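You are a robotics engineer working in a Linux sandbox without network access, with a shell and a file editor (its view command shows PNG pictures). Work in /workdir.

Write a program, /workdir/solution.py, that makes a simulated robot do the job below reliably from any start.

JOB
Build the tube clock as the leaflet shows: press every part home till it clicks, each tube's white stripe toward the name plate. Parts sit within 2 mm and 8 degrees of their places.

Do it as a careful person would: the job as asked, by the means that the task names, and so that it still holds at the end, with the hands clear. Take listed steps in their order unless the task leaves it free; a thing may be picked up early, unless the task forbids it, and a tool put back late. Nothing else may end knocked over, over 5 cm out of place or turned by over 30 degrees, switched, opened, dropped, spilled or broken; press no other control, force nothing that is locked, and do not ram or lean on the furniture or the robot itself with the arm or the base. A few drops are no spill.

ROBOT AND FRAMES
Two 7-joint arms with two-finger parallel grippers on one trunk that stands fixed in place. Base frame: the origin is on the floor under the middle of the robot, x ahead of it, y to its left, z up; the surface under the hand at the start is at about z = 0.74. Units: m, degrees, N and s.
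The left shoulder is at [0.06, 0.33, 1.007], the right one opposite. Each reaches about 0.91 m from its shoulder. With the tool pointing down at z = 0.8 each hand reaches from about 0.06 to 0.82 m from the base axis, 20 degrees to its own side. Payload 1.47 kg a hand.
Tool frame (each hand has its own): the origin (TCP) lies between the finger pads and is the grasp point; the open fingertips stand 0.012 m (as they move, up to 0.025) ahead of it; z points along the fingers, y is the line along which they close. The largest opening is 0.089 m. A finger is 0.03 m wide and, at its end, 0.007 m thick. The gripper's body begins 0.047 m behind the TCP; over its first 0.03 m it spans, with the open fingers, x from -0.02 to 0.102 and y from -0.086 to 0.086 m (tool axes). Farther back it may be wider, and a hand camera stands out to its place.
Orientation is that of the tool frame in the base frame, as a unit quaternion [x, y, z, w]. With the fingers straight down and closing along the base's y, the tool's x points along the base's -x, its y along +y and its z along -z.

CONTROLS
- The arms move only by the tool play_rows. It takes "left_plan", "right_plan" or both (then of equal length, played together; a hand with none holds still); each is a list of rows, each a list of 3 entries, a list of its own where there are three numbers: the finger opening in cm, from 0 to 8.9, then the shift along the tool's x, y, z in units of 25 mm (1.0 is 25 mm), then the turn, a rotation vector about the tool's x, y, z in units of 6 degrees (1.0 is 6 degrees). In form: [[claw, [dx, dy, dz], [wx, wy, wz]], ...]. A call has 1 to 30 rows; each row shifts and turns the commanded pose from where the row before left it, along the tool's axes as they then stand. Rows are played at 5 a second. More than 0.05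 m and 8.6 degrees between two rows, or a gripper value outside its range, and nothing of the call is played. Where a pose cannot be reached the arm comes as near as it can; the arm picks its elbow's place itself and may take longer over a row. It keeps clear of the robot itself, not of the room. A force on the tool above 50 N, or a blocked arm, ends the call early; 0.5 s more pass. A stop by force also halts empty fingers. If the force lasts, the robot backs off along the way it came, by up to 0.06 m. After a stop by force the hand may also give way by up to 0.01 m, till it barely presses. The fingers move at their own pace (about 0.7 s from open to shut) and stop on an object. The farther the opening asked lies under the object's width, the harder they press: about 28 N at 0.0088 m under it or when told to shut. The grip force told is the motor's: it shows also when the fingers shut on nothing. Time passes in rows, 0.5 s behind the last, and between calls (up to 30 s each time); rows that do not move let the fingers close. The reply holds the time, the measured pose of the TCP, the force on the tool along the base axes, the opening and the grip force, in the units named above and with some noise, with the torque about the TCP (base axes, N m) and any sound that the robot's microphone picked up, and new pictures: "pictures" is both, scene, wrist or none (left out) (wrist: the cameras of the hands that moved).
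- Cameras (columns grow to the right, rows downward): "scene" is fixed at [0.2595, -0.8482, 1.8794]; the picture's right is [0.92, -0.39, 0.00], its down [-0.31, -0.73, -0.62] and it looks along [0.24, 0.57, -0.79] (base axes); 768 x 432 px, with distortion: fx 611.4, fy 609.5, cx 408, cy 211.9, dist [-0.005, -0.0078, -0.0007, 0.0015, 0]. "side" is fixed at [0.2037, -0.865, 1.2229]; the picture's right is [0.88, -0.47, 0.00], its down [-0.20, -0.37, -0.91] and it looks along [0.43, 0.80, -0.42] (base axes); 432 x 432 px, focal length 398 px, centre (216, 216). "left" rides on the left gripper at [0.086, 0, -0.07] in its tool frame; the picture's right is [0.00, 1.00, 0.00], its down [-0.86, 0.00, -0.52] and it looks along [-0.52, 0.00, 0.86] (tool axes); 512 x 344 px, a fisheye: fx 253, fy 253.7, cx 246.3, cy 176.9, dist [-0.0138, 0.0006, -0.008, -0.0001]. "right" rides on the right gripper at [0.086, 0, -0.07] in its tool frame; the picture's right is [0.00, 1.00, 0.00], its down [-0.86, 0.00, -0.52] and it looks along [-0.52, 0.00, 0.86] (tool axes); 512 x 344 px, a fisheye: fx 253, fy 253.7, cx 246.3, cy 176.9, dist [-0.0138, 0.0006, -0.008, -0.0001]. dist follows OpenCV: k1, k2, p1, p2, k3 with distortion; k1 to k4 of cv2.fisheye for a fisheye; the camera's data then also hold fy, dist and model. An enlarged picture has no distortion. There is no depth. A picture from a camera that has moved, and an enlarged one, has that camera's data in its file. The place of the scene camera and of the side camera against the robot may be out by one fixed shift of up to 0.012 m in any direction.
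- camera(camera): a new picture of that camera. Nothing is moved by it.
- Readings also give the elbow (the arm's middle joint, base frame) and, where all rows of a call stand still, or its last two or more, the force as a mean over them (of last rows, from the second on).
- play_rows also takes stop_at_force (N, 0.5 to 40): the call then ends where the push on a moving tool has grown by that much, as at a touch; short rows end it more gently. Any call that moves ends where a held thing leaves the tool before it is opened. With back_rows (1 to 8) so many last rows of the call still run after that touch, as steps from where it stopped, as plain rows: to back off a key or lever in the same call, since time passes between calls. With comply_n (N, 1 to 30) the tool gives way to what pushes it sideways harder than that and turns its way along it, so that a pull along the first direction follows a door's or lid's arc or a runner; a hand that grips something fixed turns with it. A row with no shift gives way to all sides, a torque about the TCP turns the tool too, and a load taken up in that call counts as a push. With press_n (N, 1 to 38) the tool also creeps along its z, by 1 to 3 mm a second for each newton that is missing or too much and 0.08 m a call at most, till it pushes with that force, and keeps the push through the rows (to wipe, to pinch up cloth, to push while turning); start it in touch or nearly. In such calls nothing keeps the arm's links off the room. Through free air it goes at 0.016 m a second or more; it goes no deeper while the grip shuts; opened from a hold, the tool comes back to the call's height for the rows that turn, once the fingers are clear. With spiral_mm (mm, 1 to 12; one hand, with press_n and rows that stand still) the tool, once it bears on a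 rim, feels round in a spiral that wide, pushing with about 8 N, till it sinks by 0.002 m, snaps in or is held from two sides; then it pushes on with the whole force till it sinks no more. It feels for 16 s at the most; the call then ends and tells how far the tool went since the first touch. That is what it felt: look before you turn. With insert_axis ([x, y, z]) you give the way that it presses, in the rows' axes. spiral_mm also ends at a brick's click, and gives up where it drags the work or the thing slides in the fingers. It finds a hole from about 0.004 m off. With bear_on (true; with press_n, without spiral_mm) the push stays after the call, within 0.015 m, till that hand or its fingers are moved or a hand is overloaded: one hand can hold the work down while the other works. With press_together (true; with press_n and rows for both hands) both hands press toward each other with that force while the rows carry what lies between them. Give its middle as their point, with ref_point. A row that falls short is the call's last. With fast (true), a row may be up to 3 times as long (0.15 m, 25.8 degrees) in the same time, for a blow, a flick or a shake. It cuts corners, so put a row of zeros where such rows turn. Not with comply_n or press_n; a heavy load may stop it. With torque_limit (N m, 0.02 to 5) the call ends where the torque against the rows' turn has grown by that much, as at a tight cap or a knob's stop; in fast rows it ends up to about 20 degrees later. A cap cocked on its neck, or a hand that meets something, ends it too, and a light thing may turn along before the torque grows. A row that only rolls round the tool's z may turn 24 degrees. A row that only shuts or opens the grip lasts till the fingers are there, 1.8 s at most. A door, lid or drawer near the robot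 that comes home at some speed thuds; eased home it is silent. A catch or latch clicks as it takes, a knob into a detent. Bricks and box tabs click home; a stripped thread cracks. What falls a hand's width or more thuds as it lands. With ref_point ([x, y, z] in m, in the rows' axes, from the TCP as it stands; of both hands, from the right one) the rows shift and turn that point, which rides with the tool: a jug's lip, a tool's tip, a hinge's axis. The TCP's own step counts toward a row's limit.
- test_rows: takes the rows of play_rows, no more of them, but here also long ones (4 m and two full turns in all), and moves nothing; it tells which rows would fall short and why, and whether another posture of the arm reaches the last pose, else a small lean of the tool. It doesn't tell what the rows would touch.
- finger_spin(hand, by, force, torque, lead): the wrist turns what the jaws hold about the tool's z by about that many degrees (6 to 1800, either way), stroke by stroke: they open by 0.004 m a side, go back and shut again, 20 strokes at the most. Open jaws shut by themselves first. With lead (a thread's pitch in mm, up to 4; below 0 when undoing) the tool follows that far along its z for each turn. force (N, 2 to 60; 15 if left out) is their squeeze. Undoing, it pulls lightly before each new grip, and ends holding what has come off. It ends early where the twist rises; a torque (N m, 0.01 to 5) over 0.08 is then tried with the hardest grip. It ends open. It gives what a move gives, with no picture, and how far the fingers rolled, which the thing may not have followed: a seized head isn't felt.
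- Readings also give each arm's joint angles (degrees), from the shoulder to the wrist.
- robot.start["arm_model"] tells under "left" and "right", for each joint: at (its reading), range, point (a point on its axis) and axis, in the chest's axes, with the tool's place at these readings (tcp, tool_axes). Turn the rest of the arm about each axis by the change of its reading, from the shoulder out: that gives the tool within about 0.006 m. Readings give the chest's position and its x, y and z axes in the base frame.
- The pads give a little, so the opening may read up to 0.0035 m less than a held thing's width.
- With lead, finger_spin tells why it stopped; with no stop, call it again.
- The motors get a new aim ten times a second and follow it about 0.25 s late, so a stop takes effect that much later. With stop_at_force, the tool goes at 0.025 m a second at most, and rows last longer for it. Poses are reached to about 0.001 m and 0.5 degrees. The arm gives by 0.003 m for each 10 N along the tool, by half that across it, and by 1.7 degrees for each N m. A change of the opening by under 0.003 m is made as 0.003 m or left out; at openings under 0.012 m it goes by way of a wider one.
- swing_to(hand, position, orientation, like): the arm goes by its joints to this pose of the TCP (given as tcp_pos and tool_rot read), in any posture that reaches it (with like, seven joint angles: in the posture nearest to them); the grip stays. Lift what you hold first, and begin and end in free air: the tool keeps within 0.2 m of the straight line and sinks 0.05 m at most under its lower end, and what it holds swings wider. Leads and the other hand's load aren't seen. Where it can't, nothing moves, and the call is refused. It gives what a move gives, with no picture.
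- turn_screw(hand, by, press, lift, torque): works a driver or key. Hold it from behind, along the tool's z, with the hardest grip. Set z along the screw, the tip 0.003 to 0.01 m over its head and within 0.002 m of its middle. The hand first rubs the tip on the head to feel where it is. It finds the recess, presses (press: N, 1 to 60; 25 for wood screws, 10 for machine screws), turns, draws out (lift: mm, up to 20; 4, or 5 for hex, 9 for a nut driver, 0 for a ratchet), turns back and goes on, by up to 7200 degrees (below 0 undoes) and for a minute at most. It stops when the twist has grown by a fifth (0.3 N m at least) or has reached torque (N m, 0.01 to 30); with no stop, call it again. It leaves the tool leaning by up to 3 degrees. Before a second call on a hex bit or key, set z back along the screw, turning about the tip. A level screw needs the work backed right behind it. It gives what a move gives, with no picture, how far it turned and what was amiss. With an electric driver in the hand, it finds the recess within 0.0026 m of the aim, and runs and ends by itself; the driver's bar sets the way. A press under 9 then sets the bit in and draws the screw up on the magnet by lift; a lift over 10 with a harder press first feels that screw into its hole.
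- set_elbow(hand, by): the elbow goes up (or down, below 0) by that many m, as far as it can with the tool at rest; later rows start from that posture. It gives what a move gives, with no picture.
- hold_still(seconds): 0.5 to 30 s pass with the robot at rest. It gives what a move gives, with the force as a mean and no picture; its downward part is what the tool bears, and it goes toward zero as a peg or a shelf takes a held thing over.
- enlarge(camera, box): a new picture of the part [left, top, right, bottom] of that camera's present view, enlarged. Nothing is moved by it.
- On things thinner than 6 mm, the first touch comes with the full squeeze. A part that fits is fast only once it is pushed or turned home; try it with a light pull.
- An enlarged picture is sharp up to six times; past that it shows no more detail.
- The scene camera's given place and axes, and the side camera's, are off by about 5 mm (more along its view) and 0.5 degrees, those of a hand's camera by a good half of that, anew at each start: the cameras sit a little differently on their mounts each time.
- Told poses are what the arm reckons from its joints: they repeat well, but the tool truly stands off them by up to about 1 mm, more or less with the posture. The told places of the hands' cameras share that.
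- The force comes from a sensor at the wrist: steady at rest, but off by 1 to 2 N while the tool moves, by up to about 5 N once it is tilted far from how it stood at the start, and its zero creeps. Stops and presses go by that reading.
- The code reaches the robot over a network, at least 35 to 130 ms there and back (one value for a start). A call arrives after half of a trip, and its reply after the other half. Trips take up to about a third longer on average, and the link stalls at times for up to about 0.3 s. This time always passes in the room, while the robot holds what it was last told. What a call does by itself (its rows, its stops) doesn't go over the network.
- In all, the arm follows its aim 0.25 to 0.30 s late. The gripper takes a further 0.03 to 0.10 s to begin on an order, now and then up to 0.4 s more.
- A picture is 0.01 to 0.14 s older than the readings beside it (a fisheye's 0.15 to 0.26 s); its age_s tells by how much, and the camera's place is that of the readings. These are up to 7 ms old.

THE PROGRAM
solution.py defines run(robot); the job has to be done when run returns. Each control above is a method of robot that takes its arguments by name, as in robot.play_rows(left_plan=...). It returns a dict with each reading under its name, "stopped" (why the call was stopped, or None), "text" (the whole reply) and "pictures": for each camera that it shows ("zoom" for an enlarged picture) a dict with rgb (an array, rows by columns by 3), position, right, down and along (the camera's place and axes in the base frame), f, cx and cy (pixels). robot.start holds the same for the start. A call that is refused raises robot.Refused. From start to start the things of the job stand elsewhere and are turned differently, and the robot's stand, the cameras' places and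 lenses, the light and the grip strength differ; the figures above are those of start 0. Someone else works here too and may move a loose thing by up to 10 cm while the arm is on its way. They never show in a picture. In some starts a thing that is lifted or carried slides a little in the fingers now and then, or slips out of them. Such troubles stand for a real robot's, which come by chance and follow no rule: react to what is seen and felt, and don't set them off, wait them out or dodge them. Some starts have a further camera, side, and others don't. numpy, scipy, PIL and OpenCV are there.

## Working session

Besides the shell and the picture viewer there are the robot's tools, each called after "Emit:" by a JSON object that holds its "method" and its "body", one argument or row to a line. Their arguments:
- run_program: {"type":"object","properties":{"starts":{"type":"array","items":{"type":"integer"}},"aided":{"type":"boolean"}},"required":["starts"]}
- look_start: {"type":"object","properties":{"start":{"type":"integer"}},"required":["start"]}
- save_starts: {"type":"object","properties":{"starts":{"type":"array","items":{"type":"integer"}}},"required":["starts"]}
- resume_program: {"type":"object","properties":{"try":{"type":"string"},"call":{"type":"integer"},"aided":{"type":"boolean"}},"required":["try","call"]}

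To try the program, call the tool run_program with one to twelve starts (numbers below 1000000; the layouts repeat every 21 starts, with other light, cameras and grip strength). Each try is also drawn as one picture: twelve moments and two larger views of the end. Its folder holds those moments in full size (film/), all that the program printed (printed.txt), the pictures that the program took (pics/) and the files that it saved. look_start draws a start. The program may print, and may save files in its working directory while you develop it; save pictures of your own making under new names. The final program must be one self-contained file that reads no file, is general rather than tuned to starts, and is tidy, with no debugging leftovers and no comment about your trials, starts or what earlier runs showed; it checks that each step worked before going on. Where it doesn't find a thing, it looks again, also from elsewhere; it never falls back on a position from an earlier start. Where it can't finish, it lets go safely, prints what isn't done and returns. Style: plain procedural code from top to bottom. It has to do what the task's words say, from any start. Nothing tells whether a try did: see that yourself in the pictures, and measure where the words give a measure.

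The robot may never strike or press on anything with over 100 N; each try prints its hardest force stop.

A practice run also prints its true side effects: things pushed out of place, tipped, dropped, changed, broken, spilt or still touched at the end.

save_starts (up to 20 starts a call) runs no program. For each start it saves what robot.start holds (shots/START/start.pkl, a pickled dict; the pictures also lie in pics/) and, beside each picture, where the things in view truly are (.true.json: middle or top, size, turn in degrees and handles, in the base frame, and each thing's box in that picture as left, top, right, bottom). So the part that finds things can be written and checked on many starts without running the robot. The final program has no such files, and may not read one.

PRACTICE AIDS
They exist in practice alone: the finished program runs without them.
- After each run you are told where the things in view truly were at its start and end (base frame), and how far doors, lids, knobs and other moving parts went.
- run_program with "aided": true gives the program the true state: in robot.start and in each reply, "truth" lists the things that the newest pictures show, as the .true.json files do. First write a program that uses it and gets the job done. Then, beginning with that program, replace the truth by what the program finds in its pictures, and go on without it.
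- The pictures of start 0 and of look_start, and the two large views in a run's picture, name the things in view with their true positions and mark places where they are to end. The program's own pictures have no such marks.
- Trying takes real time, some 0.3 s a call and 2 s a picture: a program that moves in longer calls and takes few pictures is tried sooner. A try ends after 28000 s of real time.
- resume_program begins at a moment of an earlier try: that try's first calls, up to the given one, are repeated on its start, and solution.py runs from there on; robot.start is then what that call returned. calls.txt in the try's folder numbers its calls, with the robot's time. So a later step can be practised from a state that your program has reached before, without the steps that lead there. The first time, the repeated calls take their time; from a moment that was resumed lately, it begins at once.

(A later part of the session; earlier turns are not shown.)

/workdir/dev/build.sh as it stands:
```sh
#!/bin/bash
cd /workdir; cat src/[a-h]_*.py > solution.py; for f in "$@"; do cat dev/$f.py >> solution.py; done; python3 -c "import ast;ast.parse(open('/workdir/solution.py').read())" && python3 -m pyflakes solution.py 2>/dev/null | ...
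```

```bash
cd /workdir; cat src/f_world.py src/g_plan.py
```

```text
# ---------------------------------------------------------------- what is where

WORLD = {"plinth": None, "measured": False, "seated": [], "setbacks": 0}
# Where the TCP goes to look over the table (ahead, to its own side), and how far the tool leans there.
VIEWS = ((0.42, 0.47, 45), (0.68, 0.42, 35), (0.66, 0.12, 35), (0.41, 0.08, 45), (0.41, 0.28, 40))
WORK_AREA = (np.abs(GRID[..., 0] - 0.64) < 0.32) & (np.abs(GRID[..., 1]) < 0.7)
# Scores of a wide view above which a tall part is taken to stand there.
LIKELY = {"hood": 0.2, "lamp": -0.7, "tube": -0.1}


def untraced(solids, pose):
    return [(colour, place(pose, corners), False) for colour, corners, _ in solids]


def assembly():
    """The plinth with the parts that sit on it, as one thing."""
    return SHAPES["plinth"] + [solid for kind, seat in WORLD["seated"] for solid in untraced(SHAPES[kind], seat)]


def widened(heights, margin):
    return cv2.dilate(heights, cv2.getStructuringElement(cv2.MORPH_ELLIPSE, (2 * round(margin / CELL) + 1,) * 2))


def footprint(solids, pose, margin):
    """A map of a thing's heights over the table, widened by a margin."""
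    heights = FLAT.copy()
    for _, corners, _ in sorted(untraced(solids, pose), key=lambda solid: solid[1][:, 2].max()):
        hull = cv2.convexHull(np.stack(cell_of(corners)[::-1], 1).astype(np.int32))
        cv2.fillConvexPoly(heights, hull, corners[:, 2].max() - TABLE_Z)
    return widened(heights, margin)


def relief():
    """A map of the heights of the plinth and what sits on it."""
    return footprint(assembly(), WORLD["plinth"], 0)


def discount_plinth(picture):
    """Let the colours that belong on the plinth count as bare ground in a weighed picture."""
    labels = draw_solids(picture, assembly(), WORLD["plinth"], picture["free"].shape)
    rows, columns = np.nonzero(labels)
    evidence, layers = picture["evidence"], np.array([LAYER[colour] for colour, _, _ in assembly()])
    expected = evidence[layers[labels[rows, columns] - 1], rows, columns]
    evidence[:, rows, columns] = (evidence[:, rows, columns] - 1.3 * expected.clip(0)).clip(-1.5)
    evidence[LAYER["table"], rows, columns] = evidence[LAYER["ground"], rows, columns] = expected.clip(max=0.4)
    return dict(picture, relief=relief())


def map_heights(pictures):
    """How high things stand on the table: racks and small things by a rule of thumb, large ones as steep slopes."""
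    bare = table_map(pictures, "table", 8)
    bare[footprint(SHAPES["plinth"], WORLD["plinth"], 0.014) > 0] = 1
    covered = (bare < -1.1).astype(np.uint8)
    large = cv2.morphologyEx(covered, cv2.MORPH_OPEN, np.ones((35, 35), np.uint8))
    wood = (table_map(pictures, "wood", 15) > 0).astype(np.uint8)
    wood = cv2.morphologyEx(wood, cv2.MORPH_OPEN, np.ones((4, 4), np.uint8))
    wood = cv2.morphologyEx(wood, cv2.MORPH_CLOSE, np.ones((9, 9), np.uint8))
    WORLD["fixed"] = np.maximum(0.015 * wood, 0.02 * large + 2.5 * CELL * cv2.distanceTransform(large, cv2.DIST_L2, 3))
    WORLD["loose"] = np.maximum(0.02 * covered * (1 - widened(wood, 0.006)), 0.0005 * (bare < -0.5))


def note_part(kind, pose):
    WORLD["loose"] = np.maximum(WORLD["loose"], footprint(SHAPES[kind], pose, 0.002))


def forget_part(kind, pose):
    """Take a part out of the map of obstacles, and its place out of the lists of finds."""
    under = footprint(SHAPES[kind], pose, 0.006)
    blobs = cv2.connectedComponents((WORLD["loose"] > 0).astype(np.uint8))[1]
    WORLD["loose"][np.isin(blobs, blobs[under > 0]) & (widened(under, 0.014) > 0)] = 0
    spot = middle_of(SHAPES[kind], pose)
    for other, finds in WORLD["finds"].items():
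        finds[:] = [(score, find) for score, find in finds
                    if np.hypot(*(middle_of(SHAPES[other], find) - spot)[:2]) > (0.05 if other == "hood" else 0.015)]


def fit_plinth(picture, solids, plinth, slack):
    """The plinth's pose in a picture, fitted from further and further off till it agrees; and the share that does."""
    best = plinth, 0
    for x, y in sorted(product((0, -4, 4, -8, 8, -12, 12), repeat=2), key=np.linalg.norm):
        if best[1] < 0.7:
            fit = fit_pose([picture], solids, plinth @ shift(x * MM, y * MM), slack)[:2]
            best = max(best, fit, key=lambda entry: entry[1])
    return best


def fit_mount(pictures, plinth):
    """From views of the plinth: its pose, the share of its outline that agrees and the correction of the camera."""
    rings = [(colour, corners, traced and len(corners) > 4) for colour, corners, traced in assembly()]
    seen = [fit_plinth(picture, rings, plinth, [4, 4, 4, 0, 0, 2])[0] for picture in pictures]
    plinth = shift(*np.mean(seen, 0)[:2, 3], TABLE_Z) @ spin(Z, heading(np.mean(seen, 0)[:3, 0]))
    offsets = [(plinth - pose)[:3, 3] @ picture["mount"][:3, :3] for pose, picture in zip(seen, pictures)]
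    fix = shift(*np.mean(offsets, 0))
    for solids, reach in (rings, 3), (assembly(), 1):
        views = [remount(picture, fix) for picture in pictures]
        plinth, share, more = fit_pose(views, solids, plinth, [3, 3, 0, 0, 0, 2], reach, [2, 2, 3, 0.3, 0.3, 0.3])
        fix = fix @ more
    return plinth, share, fix


def calibrate(robot, hand):
    """Measure the plinth from three sides, and from this how the hand's camera sits on its mount."""
    arm, plinth, pictures = ARMS[hand], WORLD["plinth"], []
    outward = heading(plinth[:3, 3] - arm["points"][0]) + (0, 25, -25)[WORLD["setbacks"] % 3]
    for side, along in (-120, 0.03), (0, -0.03), (120, 0):
        tool = shift(*place(plinth, [along, 0, 0.15 + along])) @ tool_down(outward + side)
        travel(robot, hand, shift(*overhead(hand, tool)[:2, 3] - tool[:2, 3]) @ tool)
        pictures.append(close_up(robot, hand, corners_of(SHAPES["plinth"], plinth), 0))
    plinth, share, fix = fit_mount(pictures, plinth)
    if share < 0.35:
        raise Setback("the plinth could not be measured")
    WORLD["plinth"], arm["fix"] = plinth, arm["fix"] @ fix


def find_plinth(robot, pictures):
    """Find the plinth in wide views, and measure it unless it stands where it stood."""
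    score, plinth = search(pictures, "plinth", assembly(), WORK_AREA, 2)[0]
    if WORLD["measured"]:
        known = WORLD["plinth"]
        if score < rank(best_views(pictures, known[:3, 3]), assembly(), [known], 0.008)[0][0] + 0.08:
            return
    if score < -0.4:
        raise Setback("the plinth is not to be seen")
    WORLD.update(plinth=plinth, measured=False)
    for hand in HANDS[::-1]:
        calibrate(robot, hand)
    WORLD["measured"] = True


def survey(robot, kinds):
    """Look over the table with both hands for the plinth, the parts still needed and what is in the way.

    After repeated setbacks the views are taken from other places."""
    pictures, aslant = [], (0, 0, 1, -1)[WORLD["setbacks"] % 4]
    for hand in HANDS:
        set_opening(robot, hand, 0.089)
        for ahead, aside, lean in VIEWS:
            position = shift(ahead, (aside + 0.07 * aslant) * SIDE[hand], 1.03)
            travel(robot, hand, position @ tool_down(-15 * aslant * SIDE[hand], lean))
            pictures.append(weigh_colours(wide_view(robot, hand)))
    find_plinth(robot, pictures)
    map_heights(pictures)
    pictures = [discount_plinth(picture) for picture in pictures]
    # After a setback any part may have fallen over, onto the plinth or against something large.
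    troubled, off_plinth = WORLD["setbacks"] > 0, footprint(SHAPES["plinth"], WORLD["plinth"], 0.004) == 0
    in_the_open = off_plinth & (widened(WORLD["fixed"].astype(np.float32), 0.014) < 0.03)
    allowed = WORK_AREA & (WORLD["fixed"] < 0.03) & (in_the_open | troubled)
    WORLD["finds"] = {
        kind: search(pictures, kind, SHAPES[kind], allowed, kinds.count(kind) + 5, troubled or kind == "lamp")
        for kind in dict.fromkeys(kinds)}
    for kind, least in LIKELY.items():
        for score, pose in WORLD["finds"].get(kind, [])[:kinds.count(kind)]:
            if score > least:
                note_part(kind, pose)


# ---------------------------------------------------------------- planning grasps

IMPOSSIBLE = 1000
LIFT = 0.09
SOCKET_HEIGHT = 0.0305
ALL_ROUND = range(0, 360, 15)
# These parts settle upright by themselves when they are let go at a tilt.
SQUAT = (*MODULES, "knob")
# The hand camera's line of sight to a part in the fingers.
SIGHT = np.linspace([0.02, 0, 0.005], [0.086, 0, -0.07], 20)
SYMMETRY = {"hood": (0, 180), "knob": ALL_ROUND, "lamp": ALL_ROUND}


def grip(start, end, width, directions, floor=1.5, ceiling=999, lean=-1, cost=0, roll=0):
    """A way to hold a part, in mm and degrees in its own frame.

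    start, end: the line that the pads touch. directions: where the hand's camera may face.
    floor, ceiling: the heights between which the fingers stay. lean: the most at which it can still be pressed home.
    cost: how little the grip is liked. roll: how far it is turned about the part's length."""
    return {"line": np.linspace(start, end, 12) * MM, "width": width * MM, "span": np.array([floor, ceiling]) * MM,
            "turns": [spin(X, roll) @ spin(Z, direction) for direction in directions], "lean": lean, "cost": cost,
            "margin": (5 if start[2] == end[2] else 2) * MM}


def module_grips(kind, x, y, width, top):
    """A module is pressed home by its tallest component, and can be moved by the edges of its board too."""
    length = MODULES[kind][1]
    return [grip((x, y, 7.6), (x, y, top), width, (0, 180), floor=8.5, lean=10),
            grip((1 - length / 2, 0, 6.8), (length / 2 - 1, 0, 6.8), 23, (0, 180), cost=8),
            grip((0, -10.5, 6.8), (0, 10.5, 6.8), length, (90, 270), cost=8)]


GRIPS = {
    "timer": module_grips("timer", -2, 1.8, 18, 13.6), "logic": module_grips("logic", -7, 1.6, 17, 15.6),
    "buzzer": module_grips("buzzer", 0, 2, 16, 16.5), "power": module_grips("power", -6, 1.5, 17, 18),
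    "hood": [grip((0, 0, 4), (0, 0, 26), 40, (0, 180), floor=4, lean=10)],
    "knob": [grip((0, 0, 0), (0, 0, 15), 22, ALL_ROUND, lean=20)],
    "lamp": [grip((0, 0, 9), (0, 0, 25), 11, ALL_ROUND, floor=9, lean=60),
             grip((0, 0, 7), (0, 0, 25), 11, ALL_ROUND, lean=60, cost=5),
             grip((0, 0, 26), (0, 0, 39), 8, ALL_ROUND, floor=26, lean=60, cost=25)],
    # The glass has twelve facets, and sits best in the fingers when held across two of them.
    "tube": [grip((0, 0, 28), (0, 0, 54), 18.5, range(15, 360, 30), floor=28, lean=20),
             grip((0, 0, 28), (0, 0, 54), 18.5, (0, 180), floor=28, cost=3)],
}
# Grips that leave the top of a part free for the other hand, whose fingertips stay above HEAD_FLOOR.
FOOT_GRIPS = {
    **dict.fromkeys(MODULES, [grip((0, 0, 0), (0, 0, 6), 20.6, (0, 180), floor=-99, ceiling=5.8)]),
    "knob": [grip((0, 0, 0), (0, 0, 7), 22, range(0, 360, 30), floor=-99, ceiling=6.3)],
    "hood": [grip((x, 0, 2), (x, 0, 26), 40, (0, 180), floor=-99) for x in (-50, 50)]
    + [grip((x, -20, 13), (x, 20, 13), 26.3, (0, 180), floor=-99, roll=90) for x in (-75, 75)],
}
HEAD_FLOOR = 9 * MM
MEETING = shift(0.48, 0, 1.1)


def lay_pads(way, turn, pose, ground):
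    """The tool's pose in the part's frame that covers a grip's line best at a given turn, and the length covered."""
    tip, outside = tip_reach(way["width"]), way["width"] / 2 + 0.013
    across, deep = np.meshgrid(np.linspace(-12, 12, 9) * MM, np.arange(-8, 25, 0.5) * MM)
    origins = way["line"].mean(0) - place(turn, np.stack([across.ravel(), 0 * deep.ravel(), tip - deep.ravel()], 1))
    corners = origins[:, None] + place(turn, list(product((-0.015, 0.015), (-outside, outside), (tip, tip - 0.03))))
    floor, ceiling = way["span"]
    levels, heights = corners[..., 2], place(pose, corners)[..., 2]
    clear = ((floor < levels) & (levels < ceiling) & (heights > ground + 1.5 * MM)).all(1)
    line = (way["line"] - origins[:, None]) @ turn[:3, :3]
    inside = np.minimum(0.015 - np.abs(line[..., 0]), 0.015 - np.abs(line[..., 2] - tip + 0.015))
    cover = clear * np.clip(inside / way["margin"], 0, 1).mean(1) * np.linalg.norm(way["line"][-1] - way["line"][0])
    best = np.argmax(cover - 0.05 * np.abs(across.ravel()) - 0.001 * deep.ravel())
    return shift(*origins[best]) @ turn, cover[best]


def rough_grasps(kind, pose):
    """Grasps right across a part however it lies, also off its middle or shallow, to get it out of a tight spot."""
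    corners, found = corners_of(SHAPES[kind], pose), []
    for direction in ALL_ROUND:
        local = place(spin(Z, -direction), corners)
        (_, width, height), middle = np.ptp(local, axis=0), (local.min(0) + local.max(0)) / 2
        for lean, aside, share in product((0, 20, 40), (0, -6, 6, -11, 11), (0.1, 0.35, 0.6)) if width < 0.06 else []:
            tool = spin(Z, direction) @ shift(*middle) @ tool_down(0, lean) @ shift(aside * MM, 0, -tip_reach(width))
            tips = place(tool, [[side, 0, tip_reach(width)] for side in (-0.015, 0.015)])
            tool = raised(tool, corners[:, 2].min() + max(1.5 * MM, share * height) - tips[:, 2].min())
            found.append((30 + 600 * width + 0.5 * lean + abs(aside) + 40 * share, inverse(pose) @ tool, width))
    return found


def grasps(kind, pose, aim):
    """The ways to take a part where it rests, each as cost, tool pose in the part's frame and width."""
    ground, pressing, found = max(TABLE_Z, lowest(SHAPES[kind], pose)), aim == "seat", []
    if ground > TABLE_Z + 0.018:
        ground = max(ground, TABLE_Z + SOCKET_HEIGHT)
    for way in FOOT_GRIPS.get(kind, []) if aim == "hand over" else GRIPS[kind]:
        for start in way["turns"]:
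            askew = abs((pose @ start)[2, 1])
            for lean in range(-180, 180, 5) if askew < (0.2 if pressing else 0.6) else []:
                turn = start @ tool_down(0, lean)
                slant = 180 - tilt_of(pose @ turn)
                if slant < 58 and not (pressing and abs(lean) > way["lean"]):
                    grasp, cover = lay_pads(way, turn, pose, ground)
                    if cover > 2 * MM:
                        cost = way["cost"] + 0.3 * slant + 50 * askew + 0.4 * abs(lean) * pressing + 0.06 / cover
                        found.append((cost, grasp, way["width"]))
    return sorted(found + (rough_grasps(kind, pose) if aim == "as it lies" else []), key=lambda entry: entry[0])


@cache
def hand_points(gap):
    """Points all over the gripper, the closer together the nearer to the fingertips."""
    points = []
    for _, corners, _ in hand_solids(gap):
        low, high = corners.min(0), corners.max(0)
        step = 3 * MM if high[2] > -0.01 else 8 * MM
        grid = np.stack(np.meshgrid(*(np.linspace(a, b, int((b - a) / step) + 2) for a, b in zip(low, high))), -1)
        points.append(grid[((grid == low) | (grid == high)).any(-1)])
    return np.concatenate(points)


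def obstacles():
    """Maps of the heights to keep above, with wider and wider margins, each with the cost of not doing so."""
    heights = np.max([WORLD["fixed"], WORLD["loose"], relief()], 0).astype(np.float32)
    return [(cost, widened(heights, margin) + TABLE_Z)
            for cost, margin in ((IMPOSSIBLE, 0), (25, 0.002), (10, 0.006), (4, 0.016))]


def clearance(points, heights):
    return np.min(points[:, 2] - heights[cell_of(points)])


def effort(hand, tool, gap, maps):
    """The cost of a tool pose, from the arm's stretch and the room round the hand."""
    stretch = np.linalg.norm(place(tool, WRIST) - ARMS[hand]["points"][0])
    if not 0.27 < stretch < 0.725:
        return IMPOSSIBLE
    points = place(tool, hand_points(gap))
    cells = cell_of(points)
    crowding = sum(cost for cost, heights in maps if (heights[cells] > points[:, 2]).any())
    return crowding + 20 * abs(stretch - 0.5) + 300 * max(0, stretch - 0.68, 0.35 - stretch)


def outlook(hand, tool):
    """The pose from which the camera sees, past the fingers, the place that a tool pose works on."""
    back = tool @ shift(-0.04, 0, -LIFT)
    return drawn_in(hand, raised(back, max(0, tool[2, 3] + LIFT - back[2, 3])), WRIST, 0.69)


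def can_reach(hand, tool, maps):
    """Whether the arm gets to a pose with its wrist joint clear of the table and what stands on it."""
    joints = joints_for(hand, tool)
    return joints is not None and clearance(arm_chain(hand, joints)[1][5] + WRIST_UNDERSIDE, maps[0][1]) > 0


def can_visit(hand, tool, maps):
    return (effort(hand, tool, 0.05, maps[:2]) < IMPOSSIBLE
            and all(can_reach(hand, pose, maps) for pose in (tool, overhead(hand, tool))))


def can_work(hand, tool, maps):
    return (can_visit(hand, outlook(hand, tool), maps)
            and all(can_reach(hand, raised(tool, up), maps) for up in (0, LIFT)))


def head_grasp(kind):
    """The grasp by which a hand takes a part over from the other, and its width."""
    way = GRIPS[kind][0]
    return shift(*way["line"][0, :2], HEAD_FLOOR + tip_reach(way["width"])) @ tool_down(0), way["width"]


def meeting(hand, kind, grasp):
    """A pose in which a hand can offer a part to the other, or None."""
    second, turn = head_grasp(kind)[0], np.eye(4)
    ways = [(grasp - second)[:3, 2], grasp[:3, 0]]
    turn[:3, :3] = Rotation.align_vectors([-SIDE[hand] * Y, Z], ways, weights=[100, 1])[0].as_matrix()
    for roll in 0, 45, -45, 90, -90, 135, -135, 180:
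        pose = MEETING @ spin(Y, roll) @ turn
        if all(joints_for(holder, pose @ hold @ shift(z=-back)) is not None
               for holder, hold in ((hand, grasp), (OTHER[hand], second)) for back in (0, LIFT)):
            return pose
    return None


def attitude(kind, pose, grasp, aim):
    """How a part is let go at the origin, for each of the aims: "seat", "upright", "hand over" and "as it lies"."""
    if aim == "as it lies":
        # A module that has rolled far over is laid on its head, where its pins can be taken.
        if kind in MODULES and 112 < tilt_of(pose) < 179:
            pose = spin(spin(Z, heading(pose[:3, 2]))[:3, 1], 180 - tilt_of(pose)) @ pose
        return resting(SHAPES[kind], pose, np.zeros(3))
    if aim == "upright" and tilt_of(pose) > 45 and kind in SQUAT:
        lean = heading([-grasp[2, 2], grasp[2, 0]])
        return resting(SHAPES[kind], grasp @ spin(Y, -np.clip(lean, -25, 25)) @ inverse(grasp), np.zeros(3))
    return np.eye(4)


def best_move(kind, pose, aim, places, maps):
    """The cheapest way to carry a part to one of the places, which come with costs of their own, or None."""
    least, move, passing = IMPOSSIBLE, None, aim == "hand over"
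    for cost, grasp, width in grasps(kind, pose, aim) if places else []:
        turn = attitude(kind, pose, grasp, aim)
        letting_go = turn @ (head_grasp(kind)[0] if passing else grasp)
        slant = 180 - tilt_of(letting_go)
        if aim != "seat":
            cost += 0.005 * slant ** 2
        if clearance(place(pose @ grasp, SIGHT), maps[2][1]) < 0:
            cost += 15
        for hand in HANDS if cost < least and slant < 62 else []:
            # After setbacks chance has a say, so that the same way is not tried over and over.
            taking = cost + effort(hand, pose @ grasp, width + 0.012, maps) + 6 * WORLD["setbacks"] * RANDOM.random()
            if taking >= least:
                continue
            placer = OTHER[hand] if passing else hand
            totals = np.array([taking + extra + effort(placer, at @ letting_go, width + 0.006, maps)
                               for extra, at in places])
            if totals.min() >= least or not can_work(hand, pose @ grasp, maps):
                continue
            if passing and meeting(hand, kind, grasp) is None:
                continue
            for k in totals.argsort()[:6]:
                if totals[k] < least and can_work(placer, places[k][1] @ letting_go, maps):
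                    least = totals[k] - 1
                    move = {"hand": hand, "kind": kind, "grasp": grasp, "width": width, "aim": aim,
                            "target": places[k][1] @ turn}
    return move


def free_places(kind, pose, hand, maps):
    """Roomy places on the table for a part to wait at, handy for an arm, each with its cost."""
    room = CELL * cv2.distanceTransform((maps[0][1] <= np.float32(TABLE_Z)).astype(np.uint8), cv2.DIST_L2, 3)
    needed = max(0.03, np.linalg.norm(np.ptp(corners_of(SHAPES[kind], np.eye(4)), axis=0)) / 2)
    stretch = np.linalg.norm((GRID - ARMS[hand]["points"][0])[..., :2], axis=-1)
    cost = (500 * np.maximum(0, needed + 0.05 - room) + 400 * np.maximum(0, np.abs(stretch - 0.5) - 0.1)
            + 20 * np.linalg.norm(GRID - pose[:3, 3], axis=-1))
    cost[(room < needed) | (GRID[..., 0] < 0.37 + needed) | ~WORK_AREA] = IMPOSSIBLE
    spots = []
    while len(spots) < 5 and cost.min() < IMPOSSIBLE:
        spots.append((cost.min(), GRID[np.unravel_index(cost.argmin(), cost.shape)]))
        cost[np.linalg.norm(GRID - spots[-1][1], axis=-1) < 0.12] = IMPOSSIBLE
    return [(cost, shift(*spot) @ spin(Z, yaw)) for cost, spot in spots for yaw in range(0, 360, 30)]


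def plan_move(kind, pose, seat, ready):
    """The next move for a part: to its seat if it is ready and that can be done, else to a better place."""
    maps, hand = obstacles(), nearest_hand(seat[:3, 3])
    seats = [(0, seat @ spin(Z, yaw)) for yaw in SYMMETRY.get(kind, (0,))] if ready else []
    handy, lying = free_places(kind, pose, hand, maps), attitude(kind, pose, None, "as it lies")
    anywhere = handy + [(cost + 30, at) for cost, at in free_places(kind, pose, OTHER[hand], maps)]
    aims = {"seat": seats, "upright": handy if tilt_of(pose) < 140 else [],
            "hand over": anywhere if tilt_of(pose) > 45 else []}
    for aim, places in aims.items():
        move = best_move(kind, pose, aim, places, maps)
        if not move and places and tilt_of(pose) > 70:
            onward = (entry for entry in handy if best_move(kind, entry[1] @ lying, aim, places, maps))
            move = best_move(kind, pose, "as it lies", list(islice(onward, 6)), maps)
        if move:
            return move
    move = best_move(kind, pose, "as it lies", anywhere, maps)
    if not move:
        raise Setback(f"there is no way to take the {kind}")
    return move
```

```bash
cd /workdir; cat src/h_job.py; cat dev/sum2.sh
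```

```text
# ---------------------------------------------------------------- handling parts

STEPS = ([(kind, shift(x * MM, 0.027, 0.0236)) for kind, (x, _, _) in MODULES.items()]
         + [("hood", shift(0, 0.027, 0.0236))] + [("knob", shift(x * MM, 0.027, 0.03)) for x in KNOB_XS]
         + [("lamp", shift(x * MM, -0.026, 0.0245)) for x in LAMP_XS]
         + [("tube", shift(x * MM, -0.026, 0.024)) for x in TUBE_XS])
# The scores of a close-up above which it shows the part, and above which no other find need be looked at.
SURE, CERTAIN = 0.3, 0.7
# How far (mm and degrees) parts may move in the fingers where this differs from the rest: modules held by
# a round component can twist, and the hood only sinks, since pressing levels it.
SLIDES = {"timer": (0.7, 0.3, 4, 0.3, 4, 8), "buzzer": (0.7, 0.3, 4, 0.3, 4, 8), "hood": (0.1, 0.3, 4, 0.1, 0.1, 0.3)}


def steps_left():
    return STEPS[len(WORLD["seated"]):]


def measure(pictures, kind, pose):
    """A part's exact pose from close-ups, and the share of its outline that agrees."""
    leaning = 10 < tilt_of(pose) < 80 and len(pictures) > 1
    turning = 0 if kind in ROUND and tilt_of(pose) < 5 else 4
    slack = np.r_[np.abs(pose[:3, :3].T @ np.diag([3, 3, 3 * leaning])).sum(1), turning * np.abs(pose[2, :3])]
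    solids = SHAPES[kind]
    if kind == "hood" and stands(kind, pose):
        # Colours tell the hood's place only roughly, so the edges of its top are sought from further off first.
        solids = solids + [block("smoke", 0, 0, 26.1, 26.1, 84, 19.7, True)]
        pose = fit_pose(pictures, solids, pose, 10 * slack, 9)[0]
    return fit_pose(pictures, solids, pose, slack + leaning * np.array([0, 0, 0, 5, 5, 0]), 2.5)[:2]


def weigh_close_up(picture):
    return discount_plinth(weigh_colours(picture, 2))


def stands(kind, pose):
    """Whether a part stands upright on the table."""
    return tilt_of(pose) < 1 and abs(pose[2, 3] - TABLE_Z) < MM


def identify(pictures, kind, spot):
    """Try the ways in which a part may rest near a spot against close-ups. Gives the best score and exact pose."""
    solids, weighed, found = SHAPES[kind], [weigh_close_up(picture) for picture in pictures], []
    ways = ways_to_rest(kind, spot, True)
    for _, rough in rank(weighed, solids, ways, 0.015)[:8]:
        score, rough = match(weighed, solids, [rough], 0.0046)
        found.append((score, *measure(pictures, kind, rough)))
    score, pose, share = max(found, key=lambda entry: entry[0] + entry[2])
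    if share < 0.4 and stands(kind, pose):
        score -= 0.5
    if len(pictures) > 1 and WORLD["setbacks"]:
        askew = max((match_freely(weighed, solids, rough) for _, rough in rank(weighed[-1:], solids, ways, 0.015)[:8]),
                    key=lambda entry: entry[0])
        if askew[0] > score + 0.4 or score < SURE:
            score, pose = askew[0] - 0.15, askew[1]
    if kind == "knob":
        pose = knob_by_bore(pictures, pose)
    if kind == "hood" and tilt_of(pose) > 135:
        pose = pose @ shift(z=0.0263) @ spin(X, 180)
    if kind in ROUND and tilt_of(pose) > 1:
        pose = pose @ spin(Z, heading(pose[2, :2]))
    if score > SURE and not stands(kind, pose):
        # What seems to be a fallen part may be another part that stands.
        spot = GRID[cell_of(middle_of(solids, pose))]
        for other in {other for other, _ in steps_left()} - {kind}:
            if match(weighed, SHAPES[other], ways_to_rest(other, spot, False), 0.01)[0] > score + 0.2:
                return -np.inf, pose
    return score, pose


def examine(robot, kind, pose):
    """Look at a part from near by, and from more sides after a setback or if it has fallen or hides its stripe.

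    Gives the score, its pose and whether all is known to seat it."""
    solids, maps, pictures, score = SHAPES[kind], obstacles(), [], 0
    cell = cell_of(middle_of(solids, pose))
    spot = GRID[cell] + relief()[cell] * Z
    hand = nearest_hand(spot)
    outward = heading(spot - ARMS[hand]["points"][0])
    first = (heading(-pose[:3, 1]) if kind == "tube" else outward) + 75 * max(0, WORLD["setbacks"] - 1)
    looks = [(first + turn, 0) for turn in (0, 120, -120, 60, -60, 180, 90, -90, 30, -30, 150, -150)]
    for side, lean in looks + [(outward, 30), (outward, 50)]:
        height = max(spot[2] + 0.01, corners_of(solids, pose)[:, 2].max() - 0.055)
        tool = shift(*spot[:2], height) @ tool_down(side, lean) @ shift(0.045, 0, -0.12)
        if lean and pictures or not can_visit(hand, tool, maps):
            continue
        travel(robot, hand, tool)
        if ARMS[hand]["opening"] < 0.04:
            set_opening(robot, hand, 0.05)
        pictures = pictures[-1:] + [close_up(robot, hand, corners_of(solids, pose), 0.025)]
        score, pose = identify(pictures, kind, spot)
        if len(pictures) < 2 and (score > -0.4 if WORLD["setbacks"] else score > SURE and not stands(kind, pose)):
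            continue
        if score < SURE or kind != "tube" or not stands(kind, pose):
            break
        for picture in pictures:
            stripe = stripe_heading(picture, measure([picture], kind, pose)[0])
            if stripe is not None:
                return score, shift(*pose[:3, 3]) @ spin(Z, stripe + 90), True
    return score, pose, kind == "lamp" or kind != "tube" and stands(kind, pose)


def find_part(robot, kind):
    """Examine the likeliest finds of a kind until one is beyond doubt. Gives the best, and whether it can be seated."""
    finds, best, found = WORLD["finds"][kind], SURE, None
    for number, (hint, guess) in enumerate(finds):
        if best < CERTAIN and (hint > -0.8 or WORLD["setbacks"]):
            score, pose, ready = examine(robot, kind, guess)
            if score > best:
                best, found = score, (guess, pose, ready)
            elif score < SURE:
                finds[number] = -np.inf, guess
    if not found:
        raise Setback(f"no {kind} is where it was seen")
    guess, pose, ready = found
    forget_part(kind, guess)
    forget_part(kind, pose)
    return pose, ready


def take_hold(robot, move, pose):
    """Shut the fingers on a part, and note how it looks in them."""
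    hand, kind, grasp, width = (move[key] for key in ("hand", "kind", "grasp", "width"))
    arm = ARMS[hand]
    set_opening(robot, hand, 0)
    if abs(arm["gap"] - width + 0.5 * MM) > (3 * MM if move["aim"] == "seat" else 0.6 * width):
        raise Setback(f"the fingers did not get the {kind}")
    x, _, z = (inverse(arm["tool"]) @ pose @ grasp)[:3, 3]
    held = shift(x, 0, z) @ inverse(grasp)
    pinch = shift(*place(arm["tool"], (tip_reach(width) - 0.006) * Z)) @ spin(Z, heading(arm["tool"][:3, 1]) + 90)
    picture = close_up(robot, hand, corners_of(SHAPES[kind], arm["tool"] @ held), 0.015)
    points, angles = learn_marks(picture, SHAPES[kind], arm["tool"] @ held)
    if len(points) < 30:
        raise Setback(f"the {kind} does not show in the fingers")
    arm["load"] = dict(move, width=arm["gap"], held=held, taken=held, clicked=False, pinch=inverse(arm["tool"]) @ pinch,
                       marks=place(inverse(pinch) @ arm["tool"] @ held, points), angles=angles)


def pick(robot, move, pose):
    """Make sure that a part is still in its place, take it and lift it."""
    hand, kind, grasp = move["hand"], move["kind"], move["grasp"]
    arm, solids = ARMS[hand], SHAPES[kind]
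    travel(robot, hand, outlook(hand, pose @ grasp))
    set_opening(robot, hand, move["width"] + 0.012)
    picture = close_up(robot, hand, corners_of(solids, pose))
    score, rough = match([weigh_close_up(picture)], solids, [pose], 0.004)
    if score < (SURE if stands(kind, pose) else -0.2):
        raise Setback(f"the {kind} has moved")
    # The first look saw the whole part, so its pose holds unless the colours lead to a clearly better fit.
    first, share = measure([picture], kind, pose)
    second, better = measure([picture], kind, shift(*middle_of(solids, rough) - middle_of(solids, pose)) @ pose)
    pose = second if better > share + 0.1 or not stands(kind, pose) else first
    goal = pose @ grasp
    move_straight(robot, hand, raised(goal, LIFT))
    move_straight(robot, hand, raised(goal, 0.04))
    move_straight(robot, hand, goal, 0.01, stop_at_force=4)
    if arm["tool"][2, 3] > goal[2, 3] + 2.5 * MM:
        raise Setback(f"the fingers met something at the {kind}")
    take_hold(robot, dict(move, refuge=pose), pose)
    if kind in ("lamp", "tube") and 10 < tilt_of(pose) < 70:
        move_straight(robot, hand, shift(*0.025 * pose[:3, 2]) @ arm["aim"], 0.005)
    move_straight(robot, hand, raised(arm["aim"], goal[2, 3] + LIFT - arm["aim"][2, 3]), 0.02)


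def hand_over(robot, move):
    """Pass a fallen part from the hand that holds its foot to the other hand. Gives the move that is left."""
    giver, taker, pose = move["hand"], OTHER[move["hand"]], meeting(move["hand"], move["kind"], move["grasp"])
    grasp, width = head_grasp(move["kind"])
    onward = dict(move, hand=taker, grasp=grasp, width=width, refuge=move["target"])
    travel(robot, giver, pose @ move["grasp"])
    ARMS[taker]["parked"] = False
    try:
        swing(robot, taker, pose @ grasp @ shift(z=-LIFT))
        set_opening(robot, taker, width + 0.014)
        move_straight(robot, taker, pose @ grasp, 0.01, stop_at_force=4)
        take_hold(robot, onward, pose)
    finally:
        idle = giver if ARMS[taker]["load"] else taker
        ARMS[idle]["load"] = None
        set_opening(robot, idle, width + 0.016)
        move_straight(robot, idle, ARMS[idle]["aim"] @ shift(z=-LIFT), 0.015)
        park(robot, idle)
    return onward


def check_hold(robot, hand):
    """Follow how the part has slid, tipped or twisted in the fingers since it was taken. Gives how far it sank (mm)."""
    arm = ARMS[hand]
    load = arm["load"]
    spread = np.array(SLIDES.get(load["kind"], (0.7, 0.3, 4, 0.3, 4, 0.3)))
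    picture = close_up(robot, hand, corners_of(SHAPES[load["kind"]], arm["tool"] @ load["taken"]), 0.015)
    slide, clearness = follow_marks(picture, load["marks"], load["angles"], arm["tool"] @ load["pinch"], spread)
    slide[np.abs(slide) < [1, 1, 0.8, 2, 1.8, 1.5]] = 0
    slide *= clearness > 0.2
    load["held"] = load["pinch"] @ nudge(slide) @ inverse(load["pinch"]) @ load["taken"]
    return -slide[2]


def carry(robot, hand, goal):
    """Take the part in the hand to a tool pose: straight and just over what is on the table, or else by a swing."""
    arm, path = ARMS[hand], joint_path(hand, goal)
    points = np.r_[hand_points(0.05), corners_of(SHAPES[arm["load"]["kind"]], arm["load"]["held"])]
    heights = obstacles()[-1][1]
    rise = max(0, 0.02 - min(clearance(place(pose, points), heights) for pose in path))
    path = [raised(pose, rise) for pose in path]
    if rise > 0.045 or any(joints_for(hand, pose) is None for pose in path[::3]):
        travel(robot, hand, goal)
    else:
        play(robot, hand, path + [goal])


def release(robot, hand):
    """Open the fingers a little and draw them up. A part that has clicked counts as seated from here on."""
    arm = ARMS[hand]
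    if arm["load"] and arm["load"]["clicked"]:
        WORLD["seated"].append(steps_left()[0])
    arm["load"] = None
    if arm["opening"] == 0:
        set_opening(robot, hand, arm["gap"] + 0.007)
    move_straight(robot, hand, raised(arm["aim"], np.clip(TABLE_Z + 0.16 - arm["aim"][2, 3], 0, LIFT)), 0.02)


def set_down(robot, hand, target):
    """Put the part in the hand on the table."""
    load = ARMS[hand]["load"]
    carry(robot, hand, raised(target @ inverse(load["held"]), LIFT))
    move_straight(robot, hand, raised(target @ inverse(load["held"]), 0.035), stop_at_force=4)
    check_hold(robot, hand)
    move_straight(robot, hand, raised(target @ inverse(load["held"]), 0.01), 0.005, stop_at_force=4)
    move_straight(robot, hand, raised(target @ inverse(load["held"]), -0.003), 0.002, stop_at_force=3)
    release(robot, hand)


def locate_plinth(robot, hand, seat):
    """Carry the part in the hand near its seat and measure the plinth past it, from elsewhere if it hides too much."""
    arm, plinth = ARMS[hand], WORLD["plinth"]
    kind, held = arm["load"]["kind"], arm["load"]["held"]
    for along, behind in (0, 0.02), (-0.05, 0.02), (0.05, 0.02), (0, 0):
        view = outlook(hand, plinth @ shift(along, behind) @ seat @ inverse(held))
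        if any(joints_for(hand, pose) is None for pose in (view, overhead(hand, view))):
            continue
        carry(robot, hand, view)
        picture = close_up(robot, hand, place(plinth @ seat, list(product((-0.06, 0.06), (-0.06, 0.06), [0]))), 0)
        solids = assembly() + untraced(SHAPES[kind], inverse(plinth) @ arm["tool"] @ held)
        fitted, share = fit_plinth(picture, solids, plinth, [2, 2, 0, 0, 0, 1])
        if share >= 0.4:
            WORLD["plinth"] = fitted
            return
    raise Setback("the plinth is not where it was")


def wiggle(tool, centre, radius, yaw):
    """Poses that lead a held part round a small level circle while they rock it about its upright axis."""
    angles, reaches = np.arange(1, 13) * np.pi / 4, radius * np.r_[0.6, np.ones(9), 0.6, 0]
    ways = zip(reaches * np.cos(angles), reaches * np.sin(angles), yaw * np.sin(angles * 4 / 3))
    return [shift(x, y) @ turned_about(centre, turn) @ tool for x, y, turn in ways]


def push_in(robot, hand, home):
    """Push the held part into its seat till it clicks, feeling for it if need be, and hard only once it sinks."""
    arm = ARMS[hand]
    load, centre = arm["load"], home[:3, 3]
    down = {"insert_axis": (-arm["tool"][2, :3]).tolist()} if tilt_of(arm["tool"]) < 177 else {}

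    def entered(margin=3.2 * MM):
        return load["clicked"] or (arm["tool"] @ load["held"])[2, 3] < centre[2] + margin

    def push(force, poses=None):
        yielding = {} if poses else {"comply_n": 2}
        play(robot, hand, poses or [arm["aim"]] * 6, press_n=force, bear_on=True, **down, **yielding)

    def feel_for_key():
        """Turn a tube either way till the flat of its base drops into the socket."""
        straight = arm["aim"]
        for way in 1, -1:
            for yaws in [[yaw] * 2 for yaw in range(3, 22, 3)] + [[14, 7, 0, 0]]:
                if not entered():
                    level = raised(straight, arm["aim"][2, 3] - straight[2, 3])
                    push(8, [turned_about(centre, way * yaw) @ level for yaw in yaws])

    push(8)
    # The pin strips of a module need a firm push right from the rim.
    force = 16 if load["kind"] in MODULES else 9
    if load["kind"] in MODULES and not entered():
        push(force)
    for radius in 0.8 * MM, 1.5 * MM:
        if not entered():
            push(force, wiggle(arm["aim"], centre, radius, 3 if load["kind"] == "tube" else 0.6))
        if load["kind"] == "tube" and radius < MM:
            feel_for_key()
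    for firm in 20, 26, 32:
        # How the hood hangs in the fingers is less well known than for the other parts.
        if load["clicked"] or not (entered() or load["kind"] == "hood" and entered(8 * MM)):
            break
        # A long part may have sunk at one end only; a wider circle lets the other end drop in.
        if firm == 32 and load["kind"] not in ROUND:
            push(force, wiggle(arm["aim"], centre, 2.5 * MM, 0.6))
        push(firm)
    play(robot, hand, [arm["aim"]] * 8, press_n=2, comply_n=1, **down)


def press_home(robot, hand, target):
    """Bring the part in the hand to its seat and press it in till it clicks."""
    arm = ARMS[hand]
    load, seat = arm["load"], inverse(WORLD["plinth"]) @ target
    for _ in range(3):
        locate_plinth(robot, hand, seat)
        home = WORLD["plinth"] @ seat
        for height in LIFT, 0.04:
            move_straight(robot, hand, raised(home @ inverse(load["held"]), height))
        if check_hold(robot, hand) > 2.5 and load["kind"] in MODULES:
            raise Setback(f"the {load['kind']} has slid too far in the fingers to be pressed")
        for height, pace in (0.025, 0.008), (0.015 if load["kind"] == "knob" else 0.01, 0.005):
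            move_straight(robot, hand, raised(home @ inverse(load["held"]), height), pace, stop_at_force=5)
        push_in(robot, hand, home)
        if load["clicked"]:
            return release(robot, hand)
        # Pictures hardly tell which way up the smoked hood is, but upside down it stays far above its seat.
        WORLD["hood upside down"] = load["kind"] == "hood" and (arm["tool"] @ load["held"] - home)[2, 3] > 0.012
        move_straight(robot, hand, raised(arm["aim"], 0.015), 0.005)
        move_straight(robot, hand, raised(arm["aim"], LIFT - 0.02))
        if WORLD["hood upside down"]:
            break
    raise Setback(f"the {load['kind']} did not click in")


def install(robot, kind, seat):
    """Find a part, move it on till it can be taken properly, and seat it."""
    pose, ready = find_part(robot, kind)
    # A part that keeps giving trouble where it is goes to a free place first.
    ready = ready and WORLD["setbacks"] < 3
    if WORLD.pop("hood upside down", False) and stands(kind, pose):
        pose, ready = resting(SHAPES[kind], pose @ spin(X, 180), pose[:3, 3]), False
    for _ in range(6):
        move = plan_move(kind, pose, WORLD["plinth"] @ seat, ready)
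        pick(robot, move, pose)
        if move["aim"] == "seat":
            return press_home(robot, move["hand"], move["target"])
        if move["aim"] == "hand over":
            move = hand_over(robot, move)
        set_down(robot, move["hand"], move["target"])
        score, pose, ready = examine(robot, kind, move["target"])
        if score < SURE:
            break
    raise Setback(f"the {kind} did not come within reach")


def clear_hands(robot):
    """Put back what a hand still holds, and draw the hands up."""
    for hand, arm in ARMS.items():
        if arm["load"] and not arm["load"]["clicked"] and arm["gap"] > 4 * MM:
            arm["load"]["width"] = arm["gap"]
            move_straight(robot, hand, raised(arm["aim"], max(0, TABLE_Z + 0.13 - arm["aim"][2, 3])), 0.02)
            set_down(robot, hand, arm["load"]["refuge"])
        elif arm["load"] or arm["aim"][2, 3] < TABLE_Z + 0.11:
            release(robot, hand)


def run(robot):
    learn_arms(robot.start)
    while steps_left() and WORLD["setbacks"] < 8:
        try:
            clear_hands(robot)
            survey(robot, [kind for kind, _ in steps_left()])
            for kind, seat in steps_left():
                install(robot, kind, seat)
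                WORLD["setbacks"] = 0
        except (Setback, robot.Refused) as trouble:
            print("Setback:", trouble)
            WORLD["setbacks"] += 1
    for _ in range(3):
        try:
            clear_hands(robot)
            for hand in HANDS:
                park(robot, hand)
        except (Setback, robot.Refused) as trouble:
            print("Setback:", trouble)
    print("Not done: " + ", ".join(kind for kind, _ in steps_left()) if steps_left() else "The clock is built.")
#!/bin/bash
# troubles only: setbacks, failed pushes, judge's complaints
for d in /workdir/runs/$1_start*; do echo "## ${d##*/} $(tail -1 $d/calls.txt | cut -d' ' -f2) $(grep -h JUDGE $d/log.txt | grep -o 'BAD-[a-z]*([^)]*)\|[a-z]*?' | tr '\n' ' ')"; grep -h "!!!!!\|SKIP\|PUSH" $d/log.txt | grep -v snap | sed 's/(\([-0-9.]*,[-0-9.]*\))//g; s/  */ /g' | cut -c1-${2:-170}; done
```

```bash
cd /workdir; dev/build.sh log judge; cp -r src dev/src_037
```

```text
1674 solution.py
```

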